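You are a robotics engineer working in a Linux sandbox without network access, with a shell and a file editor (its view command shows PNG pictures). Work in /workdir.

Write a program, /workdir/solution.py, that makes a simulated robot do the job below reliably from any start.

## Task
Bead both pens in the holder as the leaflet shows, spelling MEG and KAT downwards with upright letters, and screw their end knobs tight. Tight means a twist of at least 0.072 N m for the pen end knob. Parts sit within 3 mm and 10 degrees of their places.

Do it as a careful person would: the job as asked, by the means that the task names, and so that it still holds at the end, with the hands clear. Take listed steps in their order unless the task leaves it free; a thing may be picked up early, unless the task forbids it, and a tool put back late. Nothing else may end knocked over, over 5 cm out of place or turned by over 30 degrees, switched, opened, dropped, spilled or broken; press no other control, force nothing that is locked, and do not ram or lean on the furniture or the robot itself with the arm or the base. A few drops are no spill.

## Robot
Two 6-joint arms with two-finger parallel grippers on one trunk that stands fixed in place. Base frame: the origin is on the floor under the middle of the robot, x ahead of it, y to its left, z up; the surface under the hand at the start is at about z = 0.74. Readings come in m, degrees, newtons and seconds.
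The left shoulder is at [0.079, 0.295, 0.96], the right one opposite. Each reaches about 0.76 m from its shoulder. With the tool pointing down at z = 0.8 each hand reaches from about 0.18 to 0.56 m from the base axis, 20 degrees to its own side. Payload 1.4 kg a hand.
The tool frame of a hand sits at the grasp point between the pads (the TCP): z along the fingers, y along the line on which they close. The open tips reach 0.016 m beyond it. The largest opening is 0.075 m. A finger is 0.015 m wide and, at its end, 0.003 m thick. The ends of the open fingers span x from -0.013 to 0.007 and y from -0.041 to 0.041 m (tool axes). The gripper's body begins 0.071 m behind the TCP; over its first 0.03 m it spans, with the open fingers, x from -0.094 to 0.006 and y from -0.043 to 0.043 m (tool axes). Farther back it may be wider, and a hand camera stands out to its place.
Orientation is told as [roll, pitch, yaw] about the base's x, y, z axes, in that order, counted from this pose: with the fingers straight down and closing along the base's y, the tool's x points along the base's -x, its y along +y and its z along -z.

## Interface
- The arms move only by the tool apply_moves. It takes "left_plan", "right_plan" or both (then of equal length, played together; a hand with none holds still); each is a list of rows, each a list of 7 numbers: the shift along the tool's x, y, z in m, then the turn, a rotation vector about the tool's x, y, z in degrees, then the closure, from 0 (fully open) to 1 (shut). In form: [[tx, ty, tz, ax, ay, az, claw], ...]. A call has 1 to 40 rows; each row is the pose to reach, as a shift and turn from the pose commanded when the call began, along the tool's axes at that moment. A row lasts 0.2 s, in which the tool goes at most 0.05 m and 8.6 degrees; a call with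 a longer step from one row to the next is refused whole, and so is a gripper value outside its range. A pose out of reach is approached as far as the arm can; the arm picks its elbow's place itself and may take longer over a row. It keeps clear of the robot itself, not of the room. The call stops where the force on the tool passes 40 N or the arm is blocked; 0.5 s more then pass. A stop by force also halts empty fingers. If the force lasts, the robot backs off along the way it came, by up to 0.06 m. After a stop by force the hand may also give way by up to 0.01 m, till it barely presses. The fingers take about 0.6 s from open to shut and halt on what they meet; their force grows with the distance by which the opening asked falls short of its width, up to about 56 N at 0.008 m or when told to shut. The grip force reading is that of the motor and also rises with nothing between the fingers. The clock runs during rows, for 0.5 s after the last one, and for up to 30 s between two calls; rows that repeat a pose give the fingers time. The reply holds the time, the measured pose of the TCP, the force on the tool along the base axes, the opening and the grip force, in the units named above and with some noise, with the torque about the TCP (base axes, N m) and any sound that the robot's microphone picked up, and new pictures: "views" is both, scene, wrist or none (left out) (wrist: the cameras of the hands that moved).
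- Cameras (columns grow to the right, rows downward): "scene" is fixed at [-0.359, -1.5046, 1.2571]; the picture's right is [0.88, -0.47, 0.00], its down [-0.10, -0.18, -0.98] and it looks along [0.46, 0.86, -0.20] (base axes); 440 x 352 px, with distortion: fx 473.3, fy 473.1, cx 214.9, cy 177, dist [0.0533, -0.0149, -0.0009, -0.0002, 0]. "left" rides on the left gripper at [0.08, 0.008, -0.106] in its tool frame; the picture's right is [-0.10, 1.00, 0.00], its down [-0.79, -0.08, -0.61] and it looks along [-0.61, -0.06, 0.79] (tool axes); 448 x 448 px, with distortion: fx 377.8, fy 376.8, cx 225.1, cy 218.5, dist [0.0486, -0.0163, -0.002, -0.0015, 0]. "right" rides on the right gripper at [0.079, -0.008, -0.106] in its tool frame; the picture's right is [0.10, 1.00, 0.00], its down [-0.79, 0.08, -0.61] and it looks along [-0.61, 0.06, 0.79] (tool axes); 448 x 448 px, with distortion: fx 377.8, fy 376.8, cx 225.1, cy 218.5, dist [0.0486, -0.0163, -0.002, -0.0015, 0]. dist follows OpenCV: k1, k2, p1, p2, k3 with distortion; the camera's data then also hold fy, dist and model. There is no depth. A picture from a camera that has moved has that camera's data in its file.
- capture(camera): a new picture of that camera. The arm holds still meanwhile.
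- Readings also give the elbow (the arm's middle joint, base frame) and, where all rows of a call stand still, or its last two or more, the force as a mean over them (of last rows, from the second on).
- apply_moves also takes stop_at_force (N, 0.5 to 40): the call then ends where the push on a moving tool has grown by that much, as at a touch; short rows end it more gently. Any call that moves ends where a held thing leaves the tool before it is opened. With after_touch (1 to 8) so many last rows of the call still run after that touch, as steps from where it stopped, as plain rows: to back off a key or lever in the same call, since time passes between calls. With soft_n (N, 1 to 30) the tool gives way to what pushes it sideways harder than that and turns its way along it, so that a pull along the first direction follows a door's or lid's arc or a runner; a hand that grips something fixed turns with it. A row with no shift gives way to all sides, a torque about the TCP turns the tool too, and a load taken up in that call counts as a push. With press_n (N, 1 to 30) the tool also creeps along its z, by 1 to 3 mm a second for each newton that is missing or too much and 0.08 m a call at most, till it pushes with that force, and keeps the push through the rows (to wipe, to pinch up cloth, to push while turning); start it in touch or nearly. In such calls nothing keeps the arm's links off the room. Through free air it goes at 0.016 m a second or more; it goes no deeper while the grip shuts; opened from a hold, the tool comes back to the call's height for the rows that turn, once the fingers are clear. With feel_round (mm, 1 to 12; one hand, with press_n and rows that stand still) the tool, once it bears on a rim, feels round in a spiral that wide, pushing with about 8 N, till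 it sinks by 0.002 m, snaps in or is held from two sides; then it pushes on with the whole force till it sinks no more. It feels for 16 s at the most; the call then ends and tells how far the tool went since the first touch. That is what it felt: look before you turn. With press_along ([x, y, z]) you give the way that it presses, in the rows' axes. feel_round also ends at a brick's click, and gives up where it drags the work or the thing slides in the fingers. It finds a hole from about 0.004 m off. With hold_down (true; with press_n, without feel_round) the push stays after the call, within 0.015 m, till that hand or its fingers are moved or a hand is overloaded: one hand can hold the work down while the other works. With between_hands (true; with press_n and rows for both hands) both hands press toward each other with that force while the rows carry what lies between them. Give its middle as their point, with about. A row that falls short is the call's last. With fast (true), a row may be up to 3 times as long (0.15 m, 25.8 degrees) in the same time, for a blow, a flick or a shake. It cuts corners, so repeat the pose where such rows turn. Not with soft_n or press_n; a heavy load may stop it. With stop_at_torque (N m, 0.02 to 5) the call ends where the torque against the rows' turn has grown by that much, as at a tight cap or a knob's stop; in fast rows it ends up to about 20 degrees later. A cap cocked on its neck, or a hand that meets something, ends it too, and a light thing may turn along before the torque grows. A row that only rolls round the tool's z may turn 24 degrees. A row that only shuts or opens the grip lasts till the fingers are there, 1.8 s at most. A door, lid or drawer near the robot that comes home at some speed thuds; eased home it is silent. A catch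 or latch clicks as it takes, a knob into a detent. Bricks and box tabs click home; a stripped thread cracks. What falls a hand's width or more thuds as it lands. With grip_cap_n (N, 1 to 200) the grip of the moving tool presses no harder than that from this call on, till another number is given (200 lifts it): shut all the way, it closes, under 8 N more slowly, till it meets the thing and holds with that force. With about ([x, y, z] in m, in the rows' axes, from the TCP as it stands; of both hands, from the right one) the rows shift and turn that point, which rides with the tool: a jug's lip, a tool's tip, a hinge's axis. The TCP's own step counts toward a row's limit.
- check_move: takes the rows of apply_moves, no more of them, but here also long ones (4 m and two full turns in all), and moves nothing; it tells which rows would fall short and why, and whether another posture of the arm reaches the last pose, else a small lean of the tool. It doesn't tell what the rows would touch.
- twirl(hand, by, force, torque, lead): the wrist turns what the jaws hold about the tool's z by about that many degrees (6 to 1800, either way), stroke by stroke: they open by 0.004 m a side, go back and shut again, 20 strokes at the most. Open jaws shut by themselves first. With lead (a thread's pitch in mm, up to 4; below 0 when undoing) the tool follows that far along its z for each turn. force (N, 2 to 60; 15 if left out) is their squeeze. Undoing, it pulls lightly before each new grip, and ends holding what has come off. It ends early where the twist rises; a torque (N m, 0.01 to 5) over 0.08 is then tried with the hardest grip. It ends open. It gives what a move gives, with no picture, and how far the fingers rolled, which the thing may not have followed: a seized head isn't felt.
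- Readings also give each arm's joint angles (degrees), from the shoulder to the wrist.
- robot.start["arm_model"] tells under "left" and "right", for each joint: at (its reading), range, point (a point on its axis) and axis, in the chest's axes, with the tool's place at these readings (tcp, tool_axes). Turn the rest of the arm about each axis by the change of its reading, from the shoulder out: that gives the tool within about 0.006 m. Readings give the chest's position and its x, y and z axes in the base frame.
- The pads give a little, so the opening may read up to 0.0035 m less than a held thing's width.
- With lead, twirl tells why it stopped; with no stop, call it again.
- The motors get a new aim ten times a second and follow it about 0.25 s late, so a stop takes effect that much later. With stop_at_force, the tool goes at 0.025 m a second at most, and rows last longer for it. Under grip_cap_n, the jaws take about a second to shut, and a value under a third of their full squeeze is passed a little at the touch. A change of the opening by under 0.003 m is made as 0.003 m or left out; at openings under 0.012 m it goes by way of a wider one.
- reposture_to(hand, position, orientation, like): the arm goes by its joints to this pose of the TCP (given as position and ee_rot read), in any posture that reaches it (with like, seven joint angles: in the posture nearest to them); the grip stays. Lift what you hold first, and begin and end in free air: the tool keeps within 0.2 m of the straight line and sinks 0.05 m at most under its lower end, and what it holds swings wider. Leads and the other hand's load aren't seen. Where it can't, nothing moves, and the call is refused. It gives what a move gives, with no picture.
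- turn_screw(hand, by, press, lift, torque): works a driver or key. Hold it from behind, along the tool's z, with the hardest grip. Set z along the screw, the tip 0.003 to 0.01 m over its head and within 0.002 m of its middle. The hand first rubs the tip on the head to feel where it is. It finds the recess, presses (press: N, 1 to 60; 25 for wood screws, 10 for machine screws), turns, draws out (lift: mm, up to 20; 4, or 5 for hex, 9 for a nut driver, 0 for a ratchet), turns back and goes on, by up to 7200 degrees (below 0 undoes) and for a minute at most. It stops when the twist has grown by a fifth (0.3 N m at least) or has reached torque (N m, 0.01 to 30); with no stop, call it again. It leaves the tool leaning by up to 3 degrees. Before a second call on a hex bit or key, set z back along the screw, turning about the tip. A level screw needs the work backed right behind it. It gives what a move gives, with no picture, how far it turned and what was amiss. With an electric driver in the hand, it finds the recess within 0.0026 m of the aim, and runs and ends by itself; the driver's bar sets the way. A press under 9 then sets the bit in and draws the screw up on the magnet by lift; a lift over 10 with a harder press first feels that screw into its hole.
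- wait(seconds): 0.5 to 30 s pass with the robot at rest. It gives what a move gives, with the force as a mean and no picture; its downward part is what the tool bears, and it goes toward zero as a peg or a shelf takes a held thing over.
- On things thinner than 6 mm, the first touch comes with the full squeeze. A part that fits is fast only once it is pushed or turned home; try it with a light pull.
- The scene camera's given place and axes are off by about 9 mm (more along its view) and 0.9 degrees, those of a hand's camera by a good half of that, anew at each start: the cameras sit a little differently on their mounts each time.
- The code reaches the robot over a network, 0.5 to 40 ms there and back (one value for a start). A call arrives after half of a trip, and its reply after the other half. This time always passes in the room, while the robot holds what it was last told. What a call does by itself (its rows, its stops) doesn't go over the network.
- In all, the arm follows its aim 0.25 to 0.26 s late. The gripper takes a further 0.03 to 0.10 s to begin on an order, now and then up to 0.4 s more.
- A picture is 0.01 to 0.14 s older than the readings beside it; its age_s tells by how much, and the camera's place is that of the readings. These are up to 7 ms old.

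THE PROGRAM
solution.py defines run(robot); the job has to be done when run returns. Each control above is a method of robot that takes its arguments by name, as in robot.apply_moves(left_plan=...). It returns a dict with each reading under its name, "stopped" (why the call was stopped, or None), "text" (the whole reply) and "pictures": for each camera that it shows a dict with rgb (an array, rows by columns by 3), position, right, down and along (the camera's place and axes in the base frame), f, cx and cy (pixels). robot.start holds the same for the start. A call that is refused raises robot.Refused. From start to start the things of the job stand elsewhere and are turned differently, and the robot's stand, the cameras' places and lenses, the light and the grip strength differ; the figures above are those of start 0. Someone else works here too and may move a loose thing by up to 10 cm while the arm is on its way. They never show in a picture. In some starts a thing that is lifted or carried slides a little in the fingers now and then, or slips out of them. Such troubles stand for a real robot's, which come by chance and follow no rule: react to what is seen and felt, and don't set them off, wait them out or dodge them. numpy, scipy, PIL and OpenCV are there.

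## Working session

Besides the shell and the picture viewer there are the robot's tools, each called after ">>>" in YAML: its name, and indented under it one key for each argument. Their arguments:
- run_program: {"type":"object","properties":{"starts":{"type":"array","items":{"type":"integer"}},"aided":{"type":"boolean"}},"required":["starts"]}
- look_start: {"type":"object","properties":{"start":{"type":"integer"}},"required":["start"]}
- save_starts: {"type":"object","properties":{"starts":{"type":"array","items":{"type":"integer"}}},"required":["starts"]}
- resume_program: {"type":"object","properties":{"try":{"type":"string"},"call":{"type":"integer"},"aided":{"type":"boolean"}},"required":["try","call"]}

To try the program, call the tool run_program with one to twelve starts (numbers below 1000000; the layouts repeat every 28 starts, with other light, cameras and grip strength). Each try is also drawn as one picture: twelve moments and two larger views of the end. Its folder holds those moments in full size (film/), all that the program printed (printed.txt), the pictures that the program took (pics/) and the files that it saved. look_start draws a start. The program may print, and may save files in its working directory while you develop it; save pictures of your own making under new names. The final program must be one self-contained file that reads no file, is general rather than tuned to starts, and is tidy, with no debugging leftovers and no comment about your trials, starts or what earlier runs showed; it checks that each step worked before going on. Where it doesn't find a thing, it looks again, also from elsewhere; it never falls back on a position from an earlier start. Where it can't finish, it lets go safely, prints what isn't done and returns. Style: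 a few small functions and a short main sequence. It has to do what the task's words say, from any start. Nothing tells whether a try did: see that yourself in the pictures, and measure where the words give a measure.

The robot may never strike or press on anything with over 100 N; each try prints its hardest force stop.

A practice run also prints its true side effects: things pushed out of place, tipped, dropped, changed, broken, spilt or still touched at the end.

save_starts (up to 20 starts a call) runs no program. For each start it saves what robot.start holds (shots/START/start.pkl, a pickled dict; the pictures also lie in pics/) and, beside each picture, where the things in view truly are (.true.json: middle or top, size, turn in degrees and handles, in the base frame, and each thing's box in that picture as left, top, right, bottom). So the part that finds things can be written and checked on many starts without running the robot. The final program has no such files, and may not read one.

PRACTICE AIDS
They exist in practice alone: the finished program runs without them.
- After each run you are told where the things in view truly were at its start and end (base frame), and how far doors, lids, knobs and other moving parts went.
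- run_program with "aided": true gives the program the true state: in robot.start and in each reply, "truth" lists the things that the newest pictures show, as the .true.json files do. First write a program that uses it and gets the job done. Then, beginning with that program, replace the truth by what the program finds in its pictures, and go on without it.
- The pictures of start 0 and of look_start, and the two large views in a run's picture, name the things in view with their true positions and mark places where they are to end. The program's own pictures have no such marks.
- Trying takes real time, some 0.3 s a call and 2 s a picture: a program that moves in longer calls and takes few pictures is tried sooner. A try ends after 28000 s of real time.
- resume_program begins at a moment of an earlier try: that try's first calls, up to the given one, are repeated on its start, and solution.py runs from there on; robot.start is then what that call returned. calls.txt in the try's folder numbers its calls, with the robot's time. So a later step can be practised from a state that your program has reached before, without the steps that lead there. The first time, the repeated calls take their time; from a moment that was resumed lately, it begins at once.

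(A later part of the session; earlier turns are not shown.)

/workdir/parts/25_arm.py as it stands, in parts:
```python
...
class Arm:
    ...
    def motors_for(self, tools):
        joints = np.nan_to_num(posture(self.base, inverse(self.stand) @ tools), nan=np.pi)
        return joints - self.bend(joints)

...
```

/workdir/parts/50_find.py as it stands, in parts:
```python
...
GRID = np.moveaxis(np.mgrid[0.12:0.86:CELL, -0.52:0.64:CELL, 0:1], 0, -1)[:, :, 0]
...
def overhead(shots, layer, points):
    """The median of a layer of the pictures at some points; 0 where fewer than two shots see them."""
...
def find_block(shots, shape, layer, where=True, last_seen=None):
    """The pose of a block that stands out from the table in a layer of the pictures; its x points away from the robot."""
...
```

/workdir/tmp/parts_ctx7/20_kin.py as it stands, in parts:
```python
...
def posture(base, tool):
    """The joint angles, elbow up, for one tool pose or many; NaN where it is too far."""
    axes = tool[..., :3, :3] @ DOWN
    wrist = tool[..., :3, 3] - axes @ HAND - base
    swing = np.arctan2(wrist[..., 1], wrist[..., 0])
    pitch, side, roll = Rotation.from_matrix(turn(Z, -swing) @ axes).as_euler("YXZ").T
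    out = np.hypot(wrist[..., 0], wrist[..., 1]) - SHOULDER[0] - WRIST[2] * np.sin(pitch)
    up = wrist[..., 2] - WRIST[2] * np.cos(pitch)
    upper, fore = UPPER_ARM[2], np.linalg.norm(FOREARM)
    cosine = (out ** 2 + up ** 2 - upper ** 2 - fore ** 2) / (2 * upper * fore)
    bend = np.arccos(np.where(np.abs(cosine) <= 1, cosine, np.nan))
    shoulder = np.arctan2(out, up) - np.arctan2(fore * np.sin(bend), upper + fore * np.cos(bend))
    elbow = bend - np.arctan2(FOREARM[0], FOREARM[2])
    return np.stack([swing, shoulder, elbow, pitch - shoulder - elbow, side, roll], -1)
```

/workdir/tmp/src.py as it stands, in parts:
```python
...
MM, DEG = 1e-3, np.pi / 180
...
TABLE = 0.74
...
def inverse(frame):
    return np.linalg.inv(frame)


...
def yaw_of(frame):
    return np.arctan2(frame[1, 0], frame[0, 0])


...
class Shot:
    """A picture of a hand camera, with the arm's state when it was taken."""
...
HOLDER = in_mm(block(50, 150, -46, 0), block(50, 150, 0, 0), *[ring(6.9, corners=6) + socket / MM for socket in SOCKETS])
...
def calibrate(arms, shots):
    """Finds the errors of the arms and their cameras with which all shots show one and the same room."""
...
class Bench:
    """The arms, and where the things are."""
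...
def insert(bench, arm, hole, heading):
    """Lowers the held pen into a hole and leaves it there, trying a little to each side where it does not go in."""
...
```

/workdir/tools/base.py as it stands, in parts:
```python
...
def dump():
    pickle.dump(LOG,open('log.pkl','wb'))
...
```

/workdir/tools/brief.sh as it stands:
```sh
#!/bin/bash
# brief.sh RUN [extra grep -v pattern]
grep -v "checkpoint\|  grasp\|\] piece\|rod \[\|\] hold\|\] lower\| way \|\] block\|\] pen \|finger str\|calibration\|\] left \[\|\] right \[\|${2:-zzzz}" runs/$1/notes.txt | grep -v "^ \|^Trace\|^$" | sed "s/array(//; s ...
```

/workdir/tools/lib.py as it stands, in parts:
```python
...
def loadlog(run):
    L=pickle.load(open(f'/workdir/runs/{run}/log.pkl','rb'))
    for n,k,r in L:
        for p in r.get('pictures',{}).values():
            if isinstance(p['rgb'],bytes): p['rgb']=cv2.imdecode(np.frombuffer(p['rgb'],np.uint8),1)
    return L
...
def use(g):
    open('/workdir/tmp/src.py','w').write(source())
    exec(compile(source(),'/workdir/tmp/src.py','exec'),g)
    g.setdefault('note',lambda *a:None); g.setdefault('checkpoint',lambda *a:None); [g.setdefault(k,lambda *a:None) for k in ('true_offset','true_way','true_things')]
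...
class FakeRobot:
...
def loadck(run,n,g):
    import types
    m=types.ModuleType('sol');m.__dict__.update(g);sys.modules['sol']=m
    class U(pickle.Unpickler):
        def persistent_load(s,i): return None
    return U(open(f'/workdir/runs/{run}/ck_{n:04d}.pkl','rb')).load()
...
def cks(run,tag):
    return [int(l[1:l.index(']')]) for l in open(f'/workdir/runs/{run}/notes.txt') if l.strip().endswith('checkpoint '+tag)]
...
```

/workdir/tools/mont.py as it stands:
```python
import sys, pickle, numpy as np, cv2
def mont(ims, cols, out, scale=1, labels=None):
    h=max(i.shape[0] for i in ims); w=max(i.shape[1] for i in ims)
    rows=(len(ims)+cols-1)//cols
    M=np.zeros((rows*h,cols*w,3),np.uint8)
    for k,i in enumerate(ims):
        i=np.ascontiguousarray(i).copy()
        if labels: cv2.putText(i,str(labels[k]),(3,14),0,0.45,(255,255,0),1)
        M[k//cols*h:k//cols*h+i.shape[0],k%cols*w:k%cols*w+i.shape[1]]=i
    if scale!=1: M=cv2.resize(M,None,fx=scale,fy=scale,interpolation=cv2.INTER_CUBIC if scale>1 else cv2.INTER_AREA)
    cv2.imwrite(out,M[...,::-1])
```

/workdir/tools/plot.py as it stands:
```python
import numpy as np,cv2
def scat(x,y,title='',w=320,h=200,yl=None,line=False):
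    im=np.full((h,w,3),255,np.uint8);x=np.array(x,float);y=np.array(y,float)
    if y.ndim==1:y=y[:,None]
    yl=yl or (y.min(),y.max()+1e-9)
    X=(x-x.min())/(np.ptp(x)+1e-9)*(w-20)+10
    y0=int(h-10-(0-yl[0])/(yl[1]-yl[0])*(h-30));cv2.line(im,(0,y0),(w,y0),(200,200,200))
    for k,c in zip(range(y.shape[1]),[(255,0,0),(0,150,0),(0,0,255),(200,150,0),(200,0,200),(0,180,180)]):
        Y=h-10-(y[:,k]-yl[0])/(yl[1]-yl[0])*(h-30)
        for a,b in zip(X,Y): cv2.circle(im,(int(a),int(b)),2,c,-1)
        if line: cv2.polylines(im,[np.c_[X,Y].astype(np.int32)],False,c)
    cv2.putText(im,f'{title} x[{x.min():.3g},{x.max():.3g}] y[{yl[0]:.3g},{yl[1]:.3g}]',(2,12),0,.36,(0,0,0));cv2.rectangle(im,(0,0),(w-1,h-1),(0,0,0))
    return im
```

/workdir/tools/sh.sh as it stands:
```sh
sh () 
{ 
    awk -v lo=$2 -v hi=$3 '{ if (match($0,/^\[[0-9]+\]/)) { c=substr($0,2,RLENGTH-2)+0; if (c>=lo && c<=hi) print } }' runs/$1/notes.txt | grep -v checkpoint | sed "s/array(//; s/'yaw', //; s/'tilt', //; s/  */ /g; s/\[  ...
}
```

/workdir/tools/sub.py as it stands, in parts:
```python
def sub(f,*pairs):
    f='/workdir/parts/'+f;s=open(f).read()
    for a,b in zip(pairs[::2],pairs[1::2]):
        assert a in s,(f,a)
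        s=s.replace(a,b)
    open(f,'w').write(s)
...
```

```bash
cd /workdir && cat tools/calls.py | head -30; python3 tools/calls.py 028_start119 328 346 60; grep -A22 Traceback runs/028_start119/notes.txt | grep -v '\^' | tail -22 | cut -c1-160
```

```text
import sys; sys.path.insert(0,'/workdir/tools')
from lib import *
run=sys.argv[1]; lo,hi=int(sys.argv[2]),int(sys.argv[3])
import pickle
log=pickle.load(open(f'/workdir/runs/{run}/log.pkl','rb'))
base=log[0][1].get('base',0)
for i,(n,k,r) in enumerate(log):
    if lo<=i+base<=hi:
        side=[s for s in('left','right') if f'{s}_plan' in k]
        s=side[0] if side else 'left'
        rows=k.get(f'{s}_plan',[])
        print(i+base,n,s,len(rows),np.round(rows[-1],3).tolist() if rows else '',{a:b for a,b in k.items() if 'plan' not in a},'stopped',r.get('stopped'),'pos',r[f'{s}_position'],'J',np.delete(r[f'{s}_joint angles'],2).tolist(),'F',r[f'{s}_force'],'w',r[f'{s}_grip_width'])
        if len(sys.argv)>4: print('    ',r['text'][:int(sys.argv[4])].replace('\n',' | '))
328 apply_moves left 8 [-0.044, 0.0, -0.033, -0.011, -0.006, 0.01, 1.0] {} stopped None pos [0.6515, 0.2264, 0.8581] J [-2.5, 69.3, 32.7, 52.9, 41.9, -57.4] F [4.7, 0.4, -1.0] w 0.0106
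     t: 658.6 | left_position: [0.6515, 0.2264, 0.8581] | left_ee_rot
329 apply_moves left 1 [0.0, 0.0, 0.0, 0.0, 0.0, 0.0, 1.0] {'views': 'wrist'} stopped None pos [0.6515, 0.2264, 0.8579] J [-2.5, 69.4, 32.7, 52.9, 41.9, -57.4] F [4.2, 0.2, -0.2] w 0.0102
     t: 659.3 | left_position: [0.6515, 0.2264, 0.8579] | left_ee_rot
330 apply_moves left 25 [0.003, -0.085, -0.006, -53.531, 2.931, -37.683, 1.0] {} stopped None pos [0.5704, 0.1977, 0.8616] J [14.7, 30.8, 106.4, -7.3, 102.4, 6.1] F [2.2, -1.5, 0.8] w 0.0102
     t: 665.1 | left_position: [0.5704, 0.1977, 0.8616] | left_ee_rot
331 apply_moves left 1 [0.0, 0.0, 0.0, 0.0, 0.0, 0.0, 0.627] {'grip_cap_n': 200} stopped None pos [0.5708, 0.1977, 0.8607] J [14.7, 31.0, 106.3, -7.2, 102.4, 6.1] F [-1.8, 0.6, 0.5] w 0.0281
     t: 666.0 | left_position: [0.5708, 0.1977, 0.8607] | left_ee_rot
332 apply_moves left 1 [-0.0, 0.0, -0.0, 0.001, -0.021, -0.004, 0.627] {} stopped None pos [0.5708, 0.1977, 0.8608] J [14.7, 31.0, 106.2, -7.2, 102.4, 6.1] F [-1.5, 0.2, -0.2] w 0.0281
     t: 666.8 | left_position: [0.5708, 0.1977, 0.8608] | left_ee_rot
333 apply_moves left 15 [0.073, 0.115, -0.406, 1.188, 29.461, -0.466, 0.627] {} stopped None pos [0.2107, 0.3088, 1.0654] J [-1.4, -31.9, 107.1, 82.9, 91.0, -3.1] F [-0.2, -1.3, -2.7] w 0.0281
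     t: 670.4 | left_position: [0.2107, 0.3088, 1.0654] | left_ee_rot
334 apply_moves left 7 [0.007, -0.105, 0.074, 1.578, 24.627, 8.013, 0.9] {} stopped None pos [0.2284, 0.2072, 0.9902] J [25.9, -5.2, 107.8, 80.7, 90.8, 16.1] F [0.7, -1.1, 1.2] w 0.0083
     t: 672.4 | left_position: [0.2284, 0.2072, 0.9902] | left_ee_rot
335 apply_moves left 1 [0.0, 0.0, 0.0, 0.0, 0.0, 0.0, 0.9] {'views': 'wrist'} stopped None pos [0.2284, 0.2073, 0.9902] J [25.9, -5.2, 107.8, 80.7, 90.8, 16.1] F [0.6, -0.1, 1.9] w 0.0083
     t: 673.1 | left_position: [0.2284, 0.2073, 0.9902] | left_ee_rot
336 apply_moves left 7 [0.022, 0.034, -0.007, 0.354, 0.624, -35.68, 0.25] {} stopped None pos [0.2148, 0.2436, 0.9989] J [11.7, -13.1, 112.2, 84.1, 91.0, 37.6] F [1.2, -1.3, 0.5] w 0.0561
     t: 675.1 | left_position: [0.2148, 0.2436, 0.9989] | left_ee_rot
337 apply_moves left 1 [0.0, 0.0, 0.0, 0.0, 0.0, 0.0, 0.25] {'views': 'wrist'} stopped None pos [0.2147, 0.2436, 0.9989] J [11.7, -13.0, 112.2, 84.1, 91.0, 37.6] F [1.6, -0.8, 0.8] w 0.0561
     t: 675.8 | left_position: [0.2147, 0.2436, 0.9989] | left_ee_rot
338 apply_moves left 8 [-0.134, -0.086, 0.025, -0.091, 0.009, 19.992, 0.25] {} stopped None pos [0.3687, 0.2279, 0.9649] J [11.3, 22.7, 81.4, 79.6, 91.2, 17.9] F [-5.8, 1.8, -1.9] w 0.0561
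     t: 678.0 | left_position: [0.3687, 0.2279, 0.9649] | left_ee_rot
339 apply_moves left 1 [0.0, 0.0, 0.0, 0.0, 0.0, 0.0, 0.25] {'views': 'wrist'} stopped None pos [0.3688, 0.2278, 0.965] J [11.3, 22.7, 81.4, 79.6, 91.2, 17.9] F [-2.4, 0.4, -1.3] w 0.0561
     t: 678.7 | left_position: [0.3688, 0.2278, 0.965] | left_ee_rot:
340 apply_moves left 6 [-0.118, -0.04, -0.001, 0.243, -15.489, 5.413, 0.25] {} stopped None pos [0.4911, 0.1998, 0.9587] J [13.7, 40.0, 54.6, 74.4, 95.2, 13.8] F [-8.4, 1.1, -3.0] w 0.0561
     t: 680.5 | left_position: [0.4911, 0.1998, 0.9587] | left_ee_rot
341 apply_moves left 1 [0.0, 0.0, 0.0, 0.0, 0.0, 0.0, 0.25] {'views': 'wrist'} stopped None pos [0.4912, 0.1997, 0.9589] J [13.7, 39.9, 54.6, 74.4, 95.2, 13.8] F [-3.9, 1.1, -2.5] w 0.0561
     t: 681.2 | left_position: [0.4912, 0.1997, 0.9589] | left_ee_rot
342 apply_moves left 9 [0.058, 0.029, -0.007, 8.534, -8.511, -6.546, 0.9] {} stopped None pos [0.4329, 0.2286, 0.9541] J [8.2, 13.3, 96.0, 49.4, 87.7, 14.4] F [6.1, -1.4, 1.3] w 0.0083
     t: 683.6 | left_position: [0.4329, 0.2286, 0.9541] | left_ee_rot
343 apply_moves left 1 [0.0, 0.0, 0.0, 0.0, 0.0, 0.0, 0.9] {'views': 'wrist'} stopped None pos [0.4328, 0.2286, 0.9539] J [8.2, 13.3, 96.0, 49.5, 87.7, 14.4] F [3.6, 0.0, -0.1] w 0.0083
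     t: 684.3 | left_position: [0.4328, 0.2286, 0.9539] | left_ee_rot
344 apply_moves left 12 [-0.014, 0.006, -0.001, 11.266, 16.639, 67.772, 0.25] {} stopped None pos [0.4458, 0.238, 0.96] J [11.3, 29.5, 70.9, 75.9, 83.1, -52.0] F [-8.2, 0.3, -2.8] w 0.0561
     t: 687.2 | left_position: [0.4458, 0.238, 0.96] | left_ee_rot: [
345 apply_moves left 1 [0.0, 0.0, 0.0, 0.0, 0.0, 0.0, 0.25] {'views': 'wrist'} stopped None pos [0.4458, 0.2377, 0.9601] J [11.3, 29.5, 70.9, 75.9, 83.1, -52.1] F [-3.6, 1.1, -0.7] w 0.0561
     t: 688.0 | left_position: [0.4458, 0.2377, 0.9601] | left_ee_rot
346 apply_moves left 27 [0.09, -0.147, -0.066, -119.763, -122.477, 16.729, 0.25] {} stopped None pos [0.3357, 0.2564, 0.8887] J [12.0, 38.8, 83.6, 87.5, 83.4, -49.9] F [-6.2, 1.6, -0.5] w 0.0561
     t: 689.8 | left_position: [0.3357, 0.2564, 0.8887] | left_ee_rot
Refused: row 1 steps farther than a row can; nothing moved

The above exception was the direct cause of the following exception:

Traceback (most recent call last):
  File "solution.py", line 1880, in run
    globals().get('experiment', _run)(_REC)
  File "solution.py", line 1926, in experiment
    look_again(bench)
  File "solution.py", line 1085, in look_again
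    shots = survey(bench, inwards) + survey_aside(bench, inwards)
  File "solution.py", line 1047, in survey
    return [shot for arm in bench.arms for shot in sweep(arm, -arm.side * inwards)]
  File "solution.py", line 1040, in sweep
    arm.glide(swung @ pose((x, y * arm.side, z), aim(heading * arm.side * DEG, tilt * DEG, roll * arm.side * DEG)))
  File "solution.py", line 246, in glide
    return self.follow(np.linspace(self.motors, self.motors_for(tool), 200), **options)
  File "solution.py", line 240, in follow
    stopped = self.play(inverse(self.told) @ tools[part], **options)
  File "solution.py", line 224, in play
    raise Trouble(f"a move was refused ({refusal})") from refusal
```

```bash
cd /workdir && source tools/sh.sh; sh 028_start119 0 128 | grep -v "piece" | head -30
```

```text
[64] finger strength 0.83
[64] finger strength 0.84
[64] calibration 1708 2832 0.143 play 0.65
[64] left [-0.1257 0.3659 -0.6005 -2.6493 -0.811 2.2519] [0. 0.0195 0.0013 0.0137 0.016 0.0003] [82.8665 4.5691 -114.0133]
[64] right [0.0649 0.7639 -0.4447 2.4165 -0.9594 -0.7442] [-0. 0.0171 0.0028 0.0152 0.0157 -0. ] [80.6009 -2.5281 -114.6422]
[64] block [0.05 0.15 0.046] None [0.58, np.float64(0.3), np.float64(0.51), np.float64(0.57)]
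[64] TROUBLE the holder, the rack or the peg board was not found
[128] finger strength 0.83
[128] finger strength 0.83
[128] calibration 1603 2710 0.153 play 0.72
[128] left [-0.1478 0.6545 -1.2625 -1.9966 -0.8555 2.2578] [0. 0.0196 0.0008 0.0124 0.0155 0.0002] [83.242 4.7233 -114.5954]
[128] right [0.0821 -0.1239 -0.2434 2.8579 -1.0401 -0.9753] [-0. 0.0206 0.0005 0.0125 0.0157 0. ] [81.3188 -3.3012 -115.6464]
[128] block [0.05 0.15 0.046] [0.5066 0.1456 0.7903] [0.58, np.float64(0.89), np.float64(0.66), np.float64(0.24)]
[128] block [0.06 0.13 0.04] [0.6159 0.2146 0.7826] [0.58, np.float64(0.72), np.float64(0.55), np.float64(0.11)]
[128] block [0.152 0.152 0.006] [0.5254 -0.0366 0.7466] [0.58, np.float64(0.86), np.float64(0.29), np.float64(0.28)]
[128] pen pink [0.6513 0.2161 0.7446] [-0.0075 0.0137 0.9999] 0.46
[128] pen teal [0.5805 0.2117 0.7472] [0.0039 0.0464 0.9989] 0.6
[128] STEP knob
[128] grasp left knob 0.1 h/t/r/twist/lean [-29. 40. 0. 0. 40.]
[128] grasp right knob 6.0 h/t/r/twist/lean [41. 40. 0. 0. 40.]
[128] views left [(-35, 35, 1.0), (35, 35, 1.0), (-105, 35, 1.0)]
```

```bash
cd /workdir && for s in 117 118 125; do echo "=== $s"; tools/brief.sh 028_start$s "  at \|  shut\|  views\|  read\|\] pick" | cut -c1-140; done
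```

```text
=== 117
[64] STEP knob
[70] examine knob -> knob [0.4225 -0.1041 0.7524] [1.5 0.2 -4.7] up 1.0 0.65 true ([-1., 1., 4.]), 95.0, -17, 0, 0)
[83] LAID
[90] examine knob -> knob [0.2776 0.0657 0.7427] [-0.7 -3.4 -7.3] up 0.0 0.58 true ([-6., 1., 4.]), 76.0, -12, 90, 90)
[103] set down knob [0.2775 0.0687 0.747 ] 1.7 h/t/r/slant [-15. 45. 0. 15.]
[114] examine knob -> knob [0.2739 0.0734 0.7443] [-3.5 5.2 -4.6] up 1.0 0.5 true ([-4., 1., 4.]), 101.0, -8, 0, 0)
[122] FETCHED ([-5., 1., 3.]), 101.0, -8, 1, 0) 40 40
[122] set down knob [0.2775 0.0687 0.747 ] 0.0 h/t/r/slant [-15. 40. 0. 0.]
[126] STEP black
[133] examine black -> black [0.441 0.1332 0.7453] [0.2 -0.1 0.7] up 1.0 0.68 true ([-6., 2., 2.]), 33.0, 1, 0, 0)
[143] TROUBLE the left arm was held up on its way
[143] set down black [0.3174 0.0186 0.747 ] 0.0 h/t/r/slant [0. 35. 0. 0.]
[148] STEP knob
[154] examine knob -> knob [0.2758 0.0705 0.7449] [-2. 0.6 -2.3] up 1.0 0.5 true ([-4., 0., 3.]), 107.0, 6, 0, 0)
[167] LAID
[174] examine knob -> white [0.2775 0.0803 0.7437] [0.5 1.6 -6.3] up 0.0 0.49 true ([-25., -93., 3.]), -62.0, 136, 0, 90)
[180] examine black -> black [0.6171 -0.0073 0.7439] [1.4 -0.7 -1.6] up 1.0 0.68 true ([-5., 3., 3.]), -15.0, 5, 0, 0)
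[186] examine pink -> pink [0.545 -0.1744 0.7491] [1.4 -2.5 -3.9] up 1.0 0.79 true None
[192] examine yellow -> yellow [0.6244 -0.1434 0.7416] [2.1 -1.4 -4. ] up 1.0 0.8 true ([-4., 4., 5.]), -166.0, 14, 0, 0)
[198] examine white -> white [0.2563 -0.0145 0.7437] [1.2 -1.7 -3.5] up 1.0 0.72 true ([-3., 1., 3.]), -62.0, 4, 0, 0)
[205] examine green -> green [0.6075 -0.2093 0.7436] [0.6 -0.8 0.1] up 1.0 0.86 true ([-5., 3., 3.]), 6.0, 6, 0, 0)
[211] examine white -> white [0.5851 -0.2864 0.7453] [-0.8 -0.5 -1.2] up 1.0 0.72 true ([1., 4., 2.]), -84.0, 2, 0, 0)
[280] examine knob -> knob [0.2749 0.0809 0.7474] [-1.4 1.3 2.9] up 0.0 0.35 true ([-2., 1., -0.]), 60.0, 147, 90, 90)
[286] examine knob -> knob [0.4284 -0.2204 0.7574] [-0.9 -1.2 1.1] up 1.0 0.71 true ([2., 3., -1.]), 95.0, 2, 0, 0)
[294] FETCHED ([1., 2., -1.]), 94.0, 2, 0, 0) 45 45
[294] set down knob [0.3071 -0.1013 0.747 ] 0.1 h/t/r/slant [15. 45. 0. 0.]
[306] STEP white
[313] examine white -> white [0.2565 -0.0142 0.7436] [1.3 -1. -2.7] up 1.0 0.73 true ([-4., 1., 3.]), -62.0, 10, 0, 0)
[328] LAID
[335] examine white -> knob [0.2789 0.0819 0.7427] [7.2 -2.8 -16. ] up 0.0 0.63 true ([-6., 0., 4.]), 60.0, -28, 90, 90)
[341] examine black -> black [0.6172 -0.0078 0.7437] [1.7 -1.9 -2.1] up 1.0 0.68 true ([-5., 4., 3.]), -15.0, 2, 0, 0)
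[347] examine pink -> pink [0.5449 -0.1744 0.749 ] [0.6 -2.2 -3.1] up 1.0 0.78 true None
[353] examine knob -> knob [0.4349 -0.2098 0.7554] [5.5 9.5 -1.2] up 0.0 0.09 true ([-125., 114., -7.]), 136.0, -125, 0, 90)
[360] examine knob -> orange [0.6313 -0.3689 0.7472] [-2.9 4.1 0.2] up 0.0 0.22 true ([-321., 142., -0.]), 154.0, 81, 0, 90)
[429] examine white -> white [0.214 0.1081 0.7536] [-2.3 -2.5 7. ] up 1.0 0.85 true ([-1., 3., -7.]), -78.0, -2, 0, 0)
[437] FETCHED ([-1., 1., -7.]), -78.0, -2, 0, 5) 50 45
[437] set down white [0.2772 -0.0413 0.747 ] 0.4 h/t/r/slant [15. 45. 0. 5.]
[449] STEP drop teal
[456] examine pen teal [-1.1 -1.9 2.2] 0.65 true ([-3., 4., -3.]), -78.0, -48, 2, 2)
[469] DROPPED elbow: [0.187, -0.1171, 1.129]
right joints allow a turn about the tool's z of: [70.0, -170.0]
chest position: [-0.0002, 0.0001, 0.9601]
chest axes: [[1.0, 0.0, 0.0], [0.0, 1.0, 0.0], [0.0, 0.0, 1.0]]
=== 118
[64] STEP knob
[70] examine knob -> knob [0.4429 -0.1517 0.7556] [0.2 -1.4 2.9] up 1.0 0.66 true ([10., 4., 0.]), 90.0, 1, 0, 0)
[83] LAID
[83] travel right [0.21 -0.31 1.07] gap 8
[90] examine knob -> white [0.2661 -0.0502 0.7472] [-1.6 1.7 -3.6] up 0.0 0.5 true ([316., -31., -0.]), -157.0, 44, 0, 90)
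[91] travel left [0.56 0.07 0.795] gap 3
[93] travel left [0.554 0.057 0.797] gap 8
[97] examine purple -> purple [0.5613 0.051 0.7446] [0.5 -2.5 -1. ] up 1.0 0.78 true ([5., 6., 2.]), 99.0, 8, 0, 0)
[104] examine white -> white [0.5733 -0.0861 0.7463] [-1.6 -1.9 -0.9] up 1.0 0.79 true ([9., 5., 1.]), -157.0, -10, 0, 0)
[110] examine black -> black [0.6227 0.0048 0.745 ] [0.2 0.3 -0.7] up 1.0 0.68 true ([4., 3., 2.]), -135.0, 7, 0, 0)
[116] examine pink -> pink [0.5607 -0.2295 0.7533] [-0.1 -2.2 0.3] up 1.0 0.77 true ([6., 5., 2.]), -90.0, -2, 0, 0)
[122] examine white -> white [0.4435 -0.3236 0.747 ] [-1.8 -0.2 -0. ] up 1.0 0.7 true ([10., 4., 0.]), 68.0, -3, 0, 0)
[191] examine knob -> white [0.2674 -0.0516 0.7466] [0.3 -0.5 1.1] up 0.0 0.48 true ([315., -29., 0.]), -157.0, 45, 0, 90)
[192] travel left [0.561 0.07 0.794] gap 4
[198] examine purple -> purple [0.5614 0.0511 0.7448] [-0.5 -2.1 0.4] up 1.0 0.78 true ([5., 6., 2.]), 99.0, 97, 0, 0)
[204] examine white -> white [0.5741 -0.0839 0.7464] [-0.3 0.3 -1.1] up 1.0 0.61 true ([8., 3., 1.]), -157.0, -2, 0, 0)
[211] examine pink -> pink [0.5608 -0.2287 0.753 ] [1.1 -1.6 -1.1] up 1.0 0.76 true ([6., 5., 2.]), -90.0, -1, 0, 0)
[217] examine white -> white [0.4435 -0.3235 0.7468] [-2.3 1.1 -0. ] up 1.0 0.72 true ([10., 3., 0.]), 68.0, -2, 0, 0)
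[223] examine blue -> blue [0.5415 -0.3376 0.7447] [0.6 -0.9 -1.9] up 1.0 0.85 true ([7., 6., 2.]), 78.0, -13, 0, 0)
[223] TROUBLE no knob piece was found within reach
[224] STEP black
[230] examine black -> black [0.622 0.0028 0.745 ] [0.2 -1.9 -0.8] up 1.0 0.55 true ([5., 5., 2.]), -135.0, 9, 0, 0)
[242] LAID
[249] examine black -> black [0.268 0.0549 0.7455] [0.4 -3.3 -4.2] up 0.0 0.7 true ([5., 2., 2.]), -141.0, 126, 90, 90)
[262] set down black [0.2682 0.0584 0.747 ] 1.0 h/t/r/slant [0. -25. -30. 7.]
[273] examine black -> black [0.2682 0.057 0.7456] [-0.4 -1.3 -2.8] up 0.0 0.66 true ([5., 2., 2.]), -164.0, 114, 90, 90)
[283] set down black [0.2682 0.0584 0.747 ] 3.1 h/t/r/slant [0. -35. 0. 15.]
[294] examine black -> black [0.2675 0.0573 0.7457] [-0.9 -2. -3.3] up 1.0 0.78 true ([7., 1., 1.]), -162.0, -6, 180, 0)
[303] FETCHED ([7., -0., -1.]), -163.0, -6, 180, 2) 37 35
[303] set down black [0.3273 -0.1218 0.747 ] 0.0 h/t/r/slant [0. 35. 0. 2.]
[307] STEP knob
[314] examine knob -> knob [0.4424 -0.266 0.7556] [-0.5 -1.3 -0.7] up 1.0 0.63 true ([11., 4., 0.]), 90.0, 12, 0, 0)
[321] examine knob -> knob [0.4429 -0.2652 0.756 ] [0.5 0.8 0.4] up 1.0 0.68 true ([10., 3., 0.]), 90.0, 0, 0, 0)
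[328] examine knob -> knob [0.4433 -0.2654 0.756 ] [0.4 -0.2 0.1] up 1.0 0.69 true ([10., 3., -0.]), 90.0, 5, 0, 0)
[335] examine knob -> knob [0.4428 -0.2651 0.7561] [-0.5 0.3 0. ] up 1.0 0.69 true ([10., 3., -0.]), 90.0, 8, 0, 0)
[342] examine knob -> knob [0.4429 -0.2658 0.7561] [0. -0.7 -0. ] up 1.0 0.67 true ([10., 4., -0.]), 90.0, 12, 0, 0)
[349] examine knob -> knob [0.4431 -0.2651 0.7561] [0.2 0.7 -0. ] up 1.0 0.67 true ([10., 3., -0.]), 90.0, 6, 0, 0)
[349] TROUBLE the knob piece could not be taken as needed
[350] STEP white
[356] examine white -> white [0.5735 -0.0862 0.7462] [-0.6 -2.3 -0.1] up 1.0 0.8 true ([9., 5., 1.]), -157.0, -12, 0, 0)
[366] travel right [0.271 0.045 0.781] gap -72
[367] TROUBLE the right arm was held up on its way
[367] set down white [0.2681 0.0384 0.747 ] 0.0 h/t/r/slant [15. 35. 0. 1.]
[367] travel right [0.267 0.035 0.781] gap 0
[373] STEP drop teal
[379] examine pen teal [0.5 -1.5 -0.5] 0.69 true ([4., 3., -0.]), -113.0, 97, 2, 3)
[390] DROPPED joints allow a turn about the tool's z of: [70.0, -160.0]
chest position: [-0.0001, -0.0001, 0.96]
chest axes: [[1.0, 0.0, 0.0], [0.0, 1.0, 0.0], [0.0, 0.0, 1.0]]
stops so far: 1, the hardest at 63 N
=== 125
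[64] STEP knob
[70] examine knob -> knob [0.3327 -0.1043 0.7459] [-2. 1. 0.6] up 1.0 0.5 true ([7., -7., 2.]), 119.0, 1, 0, 0)
[84] LAID
[91] examine knob -> knob [0.2628 -0.0602 0.7454] [-3.7 -5.3 -5.3] up 0.0 0.54 true ([8., -2., 2.]), 168.0, -102, 90, 90)
[100] set down knob [0.2663 -0.0544 0.747 ] 2.5 h/t/r/slant [30. -35. 0. 12.]
[112] travel right [0.21 -0.31 1.07] gap 5
[119] examine knob -> knob [0.2664 -0.0575 0.7488] [0.7 -0.6 -2.3] up 1.0 0.52 true ([8., -5., -1.]), -163.0, 1, 180, 0)
[128] FETCHED ([8., -5., -2.]), -164.0, 0, 180, 2) 38 40
[128] set down knob [0.265 0.0556 0.747 ] 0.1 h/t/r/slant [-15. 40. 0. 2.]
[132] STEP black
[139] examine black -> black [0.6087 0.1495 0.7452] [0.4 -0.9 -0.1] up 1.0 0.71 true ([8., -9., 2.]), -36.0, 2, 0, 0)
[155] LAID
[155] travel left [0.21 0.31 1.07] gap 7
[162] examine black -> knob [0.3241 0.1161 0.746 ] [0.9 0. -6.8] up 1.0 0.0 true ([-50., -66., 2.]), -159.0, 0, 180, 0)
[168] examine white -> white [0.4232 0.0684 0.7467] [-1.1 -6.7 -0.8] up 1.0 0.81 true ([10., -7., 0.]), -172.0, -5, 0, 0)
[174] examine purple -> purple [0.3266 -0.0293 0.7452] [0.9 -1.6 -0.6] up 1.0 0.86 true ([6., -4., 2.]), -75.0, 17, 0, 0)
[180] examine knob -> knob [0.4515 -0.1965 0.7556] [-0.2 1.7 -0.2] up 1.0 0.69 true ([8., -9., 0.]), 90.0, 17, 0, 0)
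[186] examine orange -> orange [0.4822 -0.2124 0.753 ] [-0.2 -2.9 0.4] up 1.0 0.75 true ([5., -6., 2.]), 167.0, 79, 0, 0)
[192] examine white -> white [0.3557 -0.2051 0.7462] [-0.7 0.8 -0.6] up 1.0 0.61 true ([6., -7., 1.]), -145.0, -2, 0, 0)
[199] examine yellow -> yellow [0.6332 -0.3715 0.7453] [2.2 -2.8 -1.8] up -1.0 0.16 true ([-361., 191., 2.]), 26.0, 5, 0, 180)
[268] examine black -> black [0.4024 -0.0636 0.7458] [0.2 -1.5 1.1] up 1.0 0.75 true ([7., -5., 1.]), -21.0, 4, 0, 0)
[277] FETCHED ([6., -6., 0.]), -20.0, 5, 0, 0) 35 35
[277] set down black [0.3243 0.1163 0.747 ] 0.0 h/t/r/slant [0. 35. 0. 0.]
[281] STEP knob
[288] examine knob -> knob [0.4524 -0.1988 0.7547] [0.9 -1.2 -1.5] up 1.0 0.63 true ([7., -7., 1.]), 90.0, -1, 0, 0)
[302] LAID
[309] examine knob -> knob [0.2662 -0.0577 0.7446] [0. -3. -6.2] up 0.0 0.62 true ([6., -5., 2.]), 94.0, 5, 90, 90)
[322] set down knob [0.2663 -0.0544 0.747 ] 1.9 h/t/r/slant [15. 45. 0. 16.]
[333] examine knob -> knob [0.2642 -0.0586 0.7459] [-1.4 -3. -2.7] up 1.0 0.41 true ([8., -5., 2.]), 177.0, 4, 0, 0)
[341] FETCHED ([8., -6., 1.]), 175.0, 4, 0, 3) 48 45
[341] set down knob [0.2663 -0.0544 0.747 ] 0.3 h/t/r/slant [15. 45. 0. 3.]
[345] STEP white
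[352] examine white -> white [0.4235 0.0685 0.7462] [-0.3 0.4 -1.2] up 1.0 0.81 true ([10., -8., 1.]), -172.0, -7, 0, 0)
[367] LAID
[367] travel left [0.21 0.31 1.07] gap 7
[374] examine white -> white [0.2661 0.0072 0.7482] [2.5 2.2 -4.1] up 0.0 0.77 true ([9., -6., -0.]), -97.0, -4, 90, 90)
[386] set down white [0.2656 0.0056 0.747 ] 2.7 h/t/r/slant [-30. 45. 15. 17.]
[397] examine white -> white [0.2656 0.0098 0.7473] [-1.2 3.7 -0.9] up 1.0 0.83 true ([9., -6., -0.]), 123.0, 6, 0, 0)
[407] FETCHED ([9., -6., 0.]), 123.0, 5, 0, 3) 38 35
[407] set down white [0.2656 0.0056 0.747 ] 0.1 h/t/r/slant [-15. 40. 0. 2.]
[411] STEP drop teal
[418] examine pen teal [0.3 -0.8 -0.7] 0.61 true ([11., -8., -0.]), -73.0, -43, 2, 2)
[430] DROPPED right_elbow: [-0.0669, -0.2879, 1.1791]
left joints allow a turn about the tool's z of: [140.0, -100.0]
chest position: [0.0, 0.0, 0.96]
chest axes: [[1.0, 0.0, 0.0], [0.0, 1.0, 0.0], [0.0, 0.0, 1.0]]
```

```bash
cd /workdir && source tools/sh.sh; sh 028_start118 307 322; sh 028_start118 191 191 | grep piece | head -40; cat tools/lib.py tools/data.py
```

```text
[307] STEP knob
[308] grasp left knob inf h/t/r/twist/lean [-6. -40. 0. 0. -40.]
[308] grasp right knob inf h/t/r/twist/lean [-6. -40. 0. 0. -40.]
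[308] views right [(5, 35, 1.0), (75, 35, 1.0), (-65, 35, 1.0)]
[314] examine knob -> knob [0.4424 -0.266 0.7556] [-0.5 -1.3 -0.7] up 1.0 0.63 true ([11., 4., 0.]), 90.0, 12, 0, 0)
[314] grasp right knob inf h/t/r/twist/lean [12. -40. 0. 0. -40.]
[315] grasp left knob inf h/t/r/twist/lean [12. -40. 0. 0. -40.]
[315] grasp right knob inf h/t/r/twist/lean [12. -40. 0. 0. -40.]
[315] views right [(5, 35, 1.0), (75, 35, 1.0), (-65, 35, 1.0)]
[321] examine knob -> knob [0.4429 -0.2652 0.756 ] [0.5 0.8 0.4] up 1.0 0.68 true ([10., 3., 0.]), 90.0, 0, 0, 0)
[321] grasp right knob inf h/t/r/twist/lean [-0. -40. 0. 0. -40.]
[322] grasp left knob inf h/t/r/twist/lean [-0. -40. 0. 0. -40.]
[322] grasp right knob inf h/t/r/twist/lean [-0. -40. 0. 0. -40.]
[322] views right [(5, 35, 1.0), (75, 35, 1.0), (-65, 35, 1.0)]
import sys,pickle,glob,json,os,numpy as np,cv2
sys.path.insert(0,'/workdir/tools')
from mont import mont
from plot import scat
np.set_printoptions(precision=4,suppress=True,linewidth=220)
def loadlog(run):
    L=pickle.load(open(f'/workdir/runs/{run}/log.pkl','rb'))
    for n,k,r in L:
        for p in r.get('pictures',{}).values():
            if isinstance(p['rgb'],bytes): p['rgb']=cv2.imdecode(np.frombuffer(p['rgb'],np.uint8),1)
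    return L
def source():
    return ''.join(open(f).read() for f in sorted(glob.glob('/workdir/parts/*.py')))
def use(g):
    open('/workdir/tmp/src.py','w').write(source())
    exec(compile(source(),'/workdir/tmp/src.py','exec'),g)
    g.setdefault('note',lambda *a:None); g.setdefault('checkpoint',lambda *a:None); [g.setdefault(k,lambda *a:None) for k in ('true_offset','true_way','true_things')]
def flip(im): return np.ascontiguousarray(im[::-1,::-1])
class FakeRobot:
    def __init__(s,start): s.start=start
def survey_of(run,g):
    """arms, shots, truth of a recorded run"""
    L=loadlog(run);rb=FakeRobot(L[0][2]);arms=[g['Arm'](rb,'left'),g['Arm'](rb,'right')];shots=[];truth={}
    for n,k,r in L:
        for t in r.get('truth',[]): truth[(t['name'],tuple(np.round(t['centre'],2)))]=t
        if n=='start': continue
        for a in arms:
            if a.name in r.get('pictures',{}): a.reading=r;shots.append(g['Shot'](a,r['pictures'][a.name]))
    return arms,shots,list(truth.values())
S12=[0,3,4,7,9,10,11,19,22,24,25,26]
N12=[1,5,6,8,12,13,14,15,16,17,18,20]
def runof(s): return f'010_start{s}' if s in S12 else f'011_start{s}'
def drawparts(im,sh,parts,frame,g,col=(255,0,0),sc=1):
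    for part in parts:
        hull=cv2.convexHull(((sh.pixels(g['carry'](frame,part))+.5)*sc-.5).astype(np.float32))
        cv2.polylines(im,[np.round(hull*16).astype(np.int32)],True,col,1,cv2.LINE_AA,4)
def shape_of(t,g):
    n=t['name']
    return g['CUBE'] if 'letter' in n else g['ROUND'] if 'round' in n else g['KNOB'] if 'knob' in n else None
def savecal(s,arms,shots,truth):
    for a in arms: a.robot=a.reading=None
    for x in shots:
        for k in ('lab','slopes','clear'): x.__dict__.pop(k,None)
    pickle.dump((arms,shots,truth),open(f'/workdir/tmp/cal_{s}.pkl','wb'))
def loadcal(s): return pickle.load(open(f'/workdir/tmp/cal_{s}.pkl','rb'))
def rigid(A,B):
    from scipy.spatial.transform import Rotation
    a,b=A.mean(0),B.mean(0);R=Rotation.align_vectors(B-b,A-a)[0]
    return R,b-a,(R.apply(A-a)+b-B)
def goldshots(s,g):
    """survey shots with cameras anchored on the truth"""
    arms,shots,truth=survey_of(runof(s),g);G=pickle.load(open(f'/workdir/tmp/goldC_{s}.pkl','rb'))
    for a,m in zip(arms,G[4]): a.mount=m
    for x,c in zip(shots,G[0]): x.tool=c@np.linalg.inv(x.arm.mount)
    return arms,shots,truth
def loadck(run,n,g):
    import types
    m=types.ModuleType('sol');m.__dict__.update(g);sys.modules['sol']=m
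    class U(pickle.Unpickler):
        def persistent_load(s,i): return None
    return U(open(f'/workdir/runs/{run}/ck_{n:04d}.pkl','rb')).load()
def crop(sh,pt,r=40,sc=4,draw=(),g=None):
    u,v=np.round(sh.pixels(pt[None])[0]).astype(int)
    im=cv2.resize(sh.rgb,None,fx=sc,fy=sc,interpolation=cv2.INTER_CUBIC)
    for (parts,frame),col in zip(draw,((0,255,0),(255,0,255),(0,255,255),(255,255,0))): drawparts(im,sh,parts,frame,g,col,sc)
    im=cv2.copyMakeBorder(im,r*sc,r*sc,r*sc,r*sc,0);u=np.clip(u,0,447);v=np.clip(v,0,447)
    return flip(im[v*sc:(v+2*r)*sc,u*sc:(u+2*r)*sc])
def cks(run,tag):
    return [int(l[1:l.index(']')]) for l in open(f'/workdir/runs/{run}/notes.txt') if l.strip().endswith('checkpoint '+tag)]
def ideal_bench(L,g,pens_in=True):
    """a bench built from the true places of a layout, with ideal arms"""
    T=pickle.load(open('/workdir/tmp/truths.pkl','rb'))[L];H=pickle.load(open('/workdir/tmp/holders.pkl','rb'))
    pose,turn,Z,Y,DEG=(g[k] for k in 'pose turn Z Y DEG'.split())
    b=g['Bench'](FakeRobot(pickle.load(open(f'/workdir/shots/{L}/start.pkl','rb'))))
    get=lambda n:[t for t in T if n in t['name']]
    if L==9: b.holder=pose((.357,.385,.786),turn(Z,45*DEG))
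    else:
        hx,hy=H[L][0][:2,3] if L in H else (.505,.05)
        b.holder=pose((hx+.003,round(hy/.05)*.05,.786))
    r=get('pen rack');r=r[0] if r else dict(centre=[.52,.19,.76],yaw=-90)
    b.rack=pose((*r['centre'][:2],.78),turn(Z,(r['yaw']+90)*DEG))
    r=get('peg board');r=r[0] if r else dict(centre=g['carry'](b.holder,np.array([[.015,-.2,0]]))[0],yaw=-90)
    b.board=pose((*r['centre'][:2],.748),turn(Z,(r['yaw']+90)*DEG))
    for t in T:
        if _shape_of(t,g) is None: continue
        n='knob' if 'knob' in t['name'] else t['name'].split()[0]
        b.pieces.append(g['Piece'](n,pose(t['centre'],turn(Z,t['yaw']*DEG)@turn(Y,(90 if t['tilt']>20 else 0)*DEG)),1.5))
    for k,n in enumerate(('pink','teal')):
        b.pens[n]=g['Pen'](n,pose(g['carry'](b.holder,g['SOCKETS'])[k]-.04*Z,b.holder[:3,:3]) if pens_in else pose(g['carry'](b.rack,g['RACK_HOLES'])[k]-.034*Z,b.rack[:3,:3]))
    for a in b.arms:
        m=a.motors_for(g['resting'](a))
        ja=np.insert(m/DEG*[-a.side,1,1,1,a.side,a.side]+[0,0,90,90,90,0],2,0)
        a.reading=dict(a.reading);a.reading[f'{a.name}_joint angles']=ja
    return b
_shape_of=shape_of
"""datasets from the checkpoints of aided runs"""
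from lib import *
def rawlog(run): return pickle.load(open(f'/workdir/runs/{run}/log.pkl','rb'))
def gather(runs,tag,g):
    out=[]
    for run in runs:
        log=rawlog(run);base=log[0][1].get('base',0)
        for c in cks(run,tag):
            try: d=loadck(run,c,g)
            except Exception as e: continue
            if not isinstance(d[0],(list,tuple)): continue
            T=[t for n,k,r in log[max(c-base-5,0):c-base+1] for t in r.get('truth',[])]
            T=list({(t['name'],tuple(np.round(t['centre'],2))):t for t in T}.values())
            out.append((run,c,d,T))
    return out
def runs_of(*prefixes): return sorted(os.path.basename(p) for x in prefixes for p in glob.glob(f'/workdir/runs/{x}_*') if os.path.exists(p+'/log.pkl'))
def kind(t):
    n=t['name']; return 'knob' if 'knob' in n else n.split()[0]
def nearest(T,place,within=.02):
    T=[t for t in T if ('bead' in t['name'] and 'board' not in t['name']) or 'knob' in t['name']]
    if not T: return None
    t=min(T,key=lambda t:np.linalg.norm(t['centre']-place))
    return t if np.linalg.norm(t['centre']-place)<within else None
def label(im,s):
    im=im.copy();cv2.putText(im,s,(2,11),0,.4,(0,0,0),3,cv2.LINE_AA);cv2.putText(im,s,(2,11),0,.4,(255,255,0),1,cv2.LINE_AA);return im
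def sheet(ims,cols,path='/workdir/tmp/a.png'):
    h,w=ims[0].shape[:2];ims=list(ims)+[np.zeros((h,w,3),np.uint8)]*(-len(ims)%cols)
    cv2.imwrite(path,np.vstack([np.hstack(ims[i:i+cols]) for i in range(0,len(ims),cols)])[...,::-1])

def survey_shots(run,c,g):
    b,shots=loadck(run,c,g)
    if isinstance(shots,list): return b,shots
    shots=[]
    for n,k,r in loadlog(run)[1:c+1]:
        for a in b.arms:
            if a.name in r.get('pictures',{}): a.reading=r;shots.append(g['Shot'](a,r['pictures'][a.name]))
    return b,shots
```

```bash
cd /workdir && cat > tools/t91.py <<'E'
import sys; sys.path.insert(0,'/workdir/tools')
from data import *
use(globals())
run='028_start118'
print(cks(run,'again'))
for c in cks(run,'survey')+cks(run,'again'):
    b,shots=loadck(run,c,globals())
    print(c,'board',b.board[:3,3],yaw_of(b.board)/DEG,'rack',b.rack[:3,3])
    for p in b.pieces:
        if np.linalg.norm(p.place-[.443,-.266,.756])<.06: print('  ',p.name,p.place,round(p.clarity,2))
    print('  clutter',[c.round(3) for c in b.clutter if np.linalg.norm(c-[.443,-.266,.756])<.08])
E
python3 tools/t91.py
```

```text
[185, 453]Traceback (most recent call last):
  File "/workdir/tools/t91.py", line 7, in <module>
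    b,shots=loadck(run,c,globals())
            ~~~~~~^^^^^^^^^^^^^^^^^
  File "/workdir/tools/lib.py", line 61, in loadck
    return U(open(f'/workdir/runs/{run}/ck_{n:04d}.pkl','rb')).load()
             ~~~~^^^^^^^^^^^^^^^^^^^^^^^^^^^^^^^^^^^^^^^^^^^^
FileNotFoundError: [Errno 2] No such file or directory: '/workdir/runs/028_start118/ck_0064.pkl'
```

```bash
cd /workdir && sed -i "s/for c in cks(run,'survey')+cks(run,'again')/for c in [63]+cks(run,'again')/" tools/t91.py && python3 tools/t91.py; source tools/sh.sh; sh 028_start118 185 185 | head -40
```

```text
[185, 453]
63 board [ 0.5041 -0.208   0.7458] -90.42290024405494 rack [0.4116 0.1905 0.7797]
   orange [ 0.4075 -0.2497  0.7453] 0.81
   white [ 0.4453 -0.3234  0.747 ] 0.75
   knob [ 0.443  -0.2648  0.7562] 0.58
  clutter []
185 board [ 0.5044 -0.2093  0.7454] -90.46890937139504 rack [0.4115 0.1911 0.7798]
   white [ 0.4458 -0.3246  0.7468] 0.7
  clutter [array([ 0.41 , -0.252,  0.747]), array([ 0.436, -0.264,  0.754])]
453 board [ 0.5045 -0.2099  0.7453] -90.40626455704053 rack [0.4105 0.1923 0.7806]
   white [ 0.4462 -0.3235  0.7467] 0.61
   knob [ 0.4437 -0.264   0.7541] 0.58
  clutter [array([ 0.41 , -0.252,  0.747])]
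[185] block [0.06 0.13 0.04] [0.4115 0.1911 0.7798] [0.58, np.float64(0.78), np.float64(0.29), np.float64(0.14)]
[185] block [0.152 0.152 0.006] [0.5044 -0.2093 0.7454] [0.58, np.float64(0.86), np.float64(0.36), np.float64(0.26)]
[185] pen teal [0.3793 0.205 0.7464] [0.0237 0.0305 0.9993] 0.6
[185] pen pink [0.4437 0.1772 0.7462] [-0.004 0.0006 1. ] 0.53
[185] read [('green', 6, np.float64(1.0), 14), ('green', 6, np.float64(-1.0), 14), ('green', 6, np.float64(0.0), 1)]
[185] piece red [0.4082 0.0231 0.7452] up 1.0 0.76
[185] piece green [0.3087 -0.295 0.7462] up 1.0 0.74
[185] piece blue [0.5409 -0.3367 0.7466] up 1.0 0.72
[185] piece white [0.5744 -0.0841 0.7475] up 1.0 0.85
[185] piece teal [0.4841 -0.1891 0.7535] up 1.0 0.76
[185] piece yellow [0.6285 -0.2413 0.7457] up 1.0 0.77
[185] piece purple [0.562 0.0533 0.7444] up 1.0 0.7
[185] piece pink [0.5597 -0.2271 0.7541] up 1.0 0.67
[185] piece knob [0.267 -0.0511 0.7455] up 0.0 0.65
[185] piece white [0.4458 -0.3246 0.7468] up 1.0 0.7
[185] piece black [0.6219 0.0047 0.7458] up 1.0 0.74
[185] piece black [0.627 -0.0956 0.7457] up 1.0 0.75
[185] grasp left knob 11.0 h/t/r/twist/lean [-115. -25. 15. 34. 61.]
[185] grasp right knob 7.5 h/t/r/twist/lean [65. 40. 0. 20. -50.]
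[185] views right [(70, 35, 1.0), (140, 35, 1.0), (-50, 15, 1.0)]
```

```bash
cd /workdir && cat tools/t62.py; cat tools/t56.py; ls runs | awk -F_ '{print $1}' | uniq -c | tr '\n' ' '; cat tools/sub.py
```

```text
import sys,time; sys.path.insert(0,'/workdir/tools')
from data import *
use(globals())
N=[]
def note(*a): N.append(a)
for run in sys.argv[1:]:
    c=cks(run,'survey')[0];b,shots=survey_shots(run,c,globals());t0=time.time();N.clear()
    L=rawlog(run);T=list({(t['name'],tuple(np.round(t['centre'],2))):t for n,k,r in L[:c+1] for t in r.get('truth',[])}.values())
    for a in b.arms: a.screens[:]=[]
    b.holder=find_block(shots,HOLDER,woodness);b.find_blocks(shots);b.sockets={};b.read_dots(shots);b.pens={};b.find_pens(shots);b.find_pieces(shots)
    print(run,[np.array(a[-1][1:]) for a in N if a[0]=='block'],[(a[1],a[-1]) for a in N if a[0]=='pen'],list(b.sockets),round(time.time()-t0))
    hit=[];real=[];fp=[]
    for p in b.pieces:
        t=nearest(T,p.place,.02)
        if t:
            hit.append(id(t));real.append(round(p.clarity,2))
            if kind(t)!=p.name or p.stands!=(t['tilt']<20): print('   BAD',kind(t),t['tilt'],'as',p.name,p.pose[2,2].round(1),round(p.clarity,2))
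        else: fp.append(f'{p.name}{p.place[:2].round(2)}{p.pose[2,2]:.0f}:{p.clarity:.2f}')
    print('   real',np.sort(real)[:4],'missed',[(t['name'],t['centre']) for t in T if ('bead' in t['name'] or 'knob' in t['name']) and id(t) not in hit and 'board' not in t['name']],'\n   FP',' '.join(fp))
import sys,time; sys.path.insert(0,'/workdir/tools')
from data import *
use(globals())
N=[]
def note(*a): N.append(a)
D=gather(runs_of(*sys.argv[1:]),'close',globals())
done=set();ims=[]
for run,c,(shots,piece,seen),T in D:
    if isinstance(piece,Pen): continue
    t=nearest(T,piece.place,.025)
    k=kind(t) if t else None
    key=(run,k,tuple(np.round(t['centre'] if t else piece.place,2)))
    if key in done: continue
    done.add(key);t0=time.time();N.clear()
    z=.746 if t is None else t['centre'][2]-.001
    q=identify(shots,np.r_[piece.place[:2],z])
    ok='' if t is None else 'OK ' if q.name==k and q.stands==(t['tilt']<20) else 'BAD'
    print(ok,run[-2:],c,k,'noted',piece.name,'->',q.name,round(q.clarity,2),'up',q.pose[2,2].round(1),((t['centre']-q.place)/MM).round() if t else '',round(wrap(t['yaw']*DEG-yaw_of(q.pose),np.pi/2)/DEG) if t and q.shape is CUBE else '',str([a[1] for a in N]).replace('np.float64',''),round(time.time()-t0,1))
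      1 002       1 004       1 005       2 006       1 007       1 008       1 009      12 010      12 011       5 012       1 013       1 014       1 015       1 016       1 017       1 018       1 019       1 020       1 021       1 022       1 023       8 024       1 025      12 026       8 027       6 028 def sub(f,*pairs):
    f='/workdir/parts/'+f;s=open(f).read()
    for a,b in zip(pairs[::2],pairs[1::2]):
        assert a in s,(f,a)
        s=s.replace(a,b)
    open(f,'w').write(s)
def cut(f,a,b,new):
    f='/workdir/parts/'+f;s=open(f).read();i=s.index(a);j=s.index(b,i) if b else len(s)
    open(f,'w').write(s[:i]+new+s[j:])
```

```bash
cd /workdir && cat > tools/ed.py <<'E'
from sub import *
sub('20_kin.py','''"""The joint angles, elbow up, for one tool pose or many; NaN where it is too far."""''','''"""The joint angles, elbow up, for one tool pose or many; the elbow is just past its range where a pose is too far."""''',
'bend = np.arccos(np.where(np.abs(cosine) <= 1, cosine, np.nan))','bend = np.arccos(np.clip(cosine, -1, np.cos(8 * DEG)))')
sub('25_arm.py','joints = np.nan_to_num(posture(self.base, inverse(self.stand) @ tools), nan=np.pi)','joints = posture(self.base, inverse(self.stand) @ tools)')
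E
(cd tools && python3 ed.py); cat > tools/t92.py <<'E'
import sys,time; sys.path.insert(0,'/workdir/tools')
from data import *
use(globals())
def note(*a): print(*a)
run='028_start119'
L=loadlog(run);b=Bench(FakeRobot(L[0][2]));shots=[]
for n,k,r in L[1:65]:
    for a in b.arms:
        if a.name in r.get('pictures',{}): a.reading=r;shots.append(Shot(a,r['pictures'][a.name]))
calibrate(b.arms,shots)
size=np.ptp(HOLDER[0],axis=0);points=GRID+(TABLE+size[2])*Z
s1,s2=overhead(shots,woodness,points),overhead(shots,woodness,GRID+(TABLE+5*MM)*Z)
rgb=np.dstack([overhead(shots,lambda s:np.float32(s.rgb[...,k]),points) for k in range(3)])
im=np.hstack([np.uint8(rgb),np.uint8(255*np.dstack([s1,s2,np.minimum(s1,s2)]))][::-1])[::-1,::-1]
cv2.imwrite('/workdir/tmp/a.png',im[...,::-1])
try: find_block(shots,HOLDER,woodness)
except Trouble as t: print(t)
for a in b.arms: a.robot=None
import types;m=types.ModuleType('sol');m.__dict__.update(globals())
Shot.__getstate__ = lambda s: {k: v for k, v in s.__dict__.items() if k not in ('grey', 'slopes', 'clear')}
pickle.dump((b,shots),open('/workdir/tmp/s119.pkl','wb'))
E
python3 tools/t92.py
```

```text
finger strength 0.83
finger strength 0.84
calibration 1708 2832 0.143 play 0.65
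left [-0.1257  0.3659 -0.6005 -2.6493 -0.811   2.2518] [-0.      0.0195  0.0013  0.0137  0.016   0.0003] [  82.8665    4.5691 -114.0133]
right [ 0.0649  0.7641 -0.4447  2.4164 -0.9594 -0.7442] [ 0.      0.0171  0.0028  0.0152  0.0157 -0.    ] [  80.6008   -2.528  -114.6422]
block [0.05  0.15  0.046] None [0.58, np.float64(0.3), np.float64(0.51), np.float64(0.57)]
the holder, the rack or the peg board was not found
```

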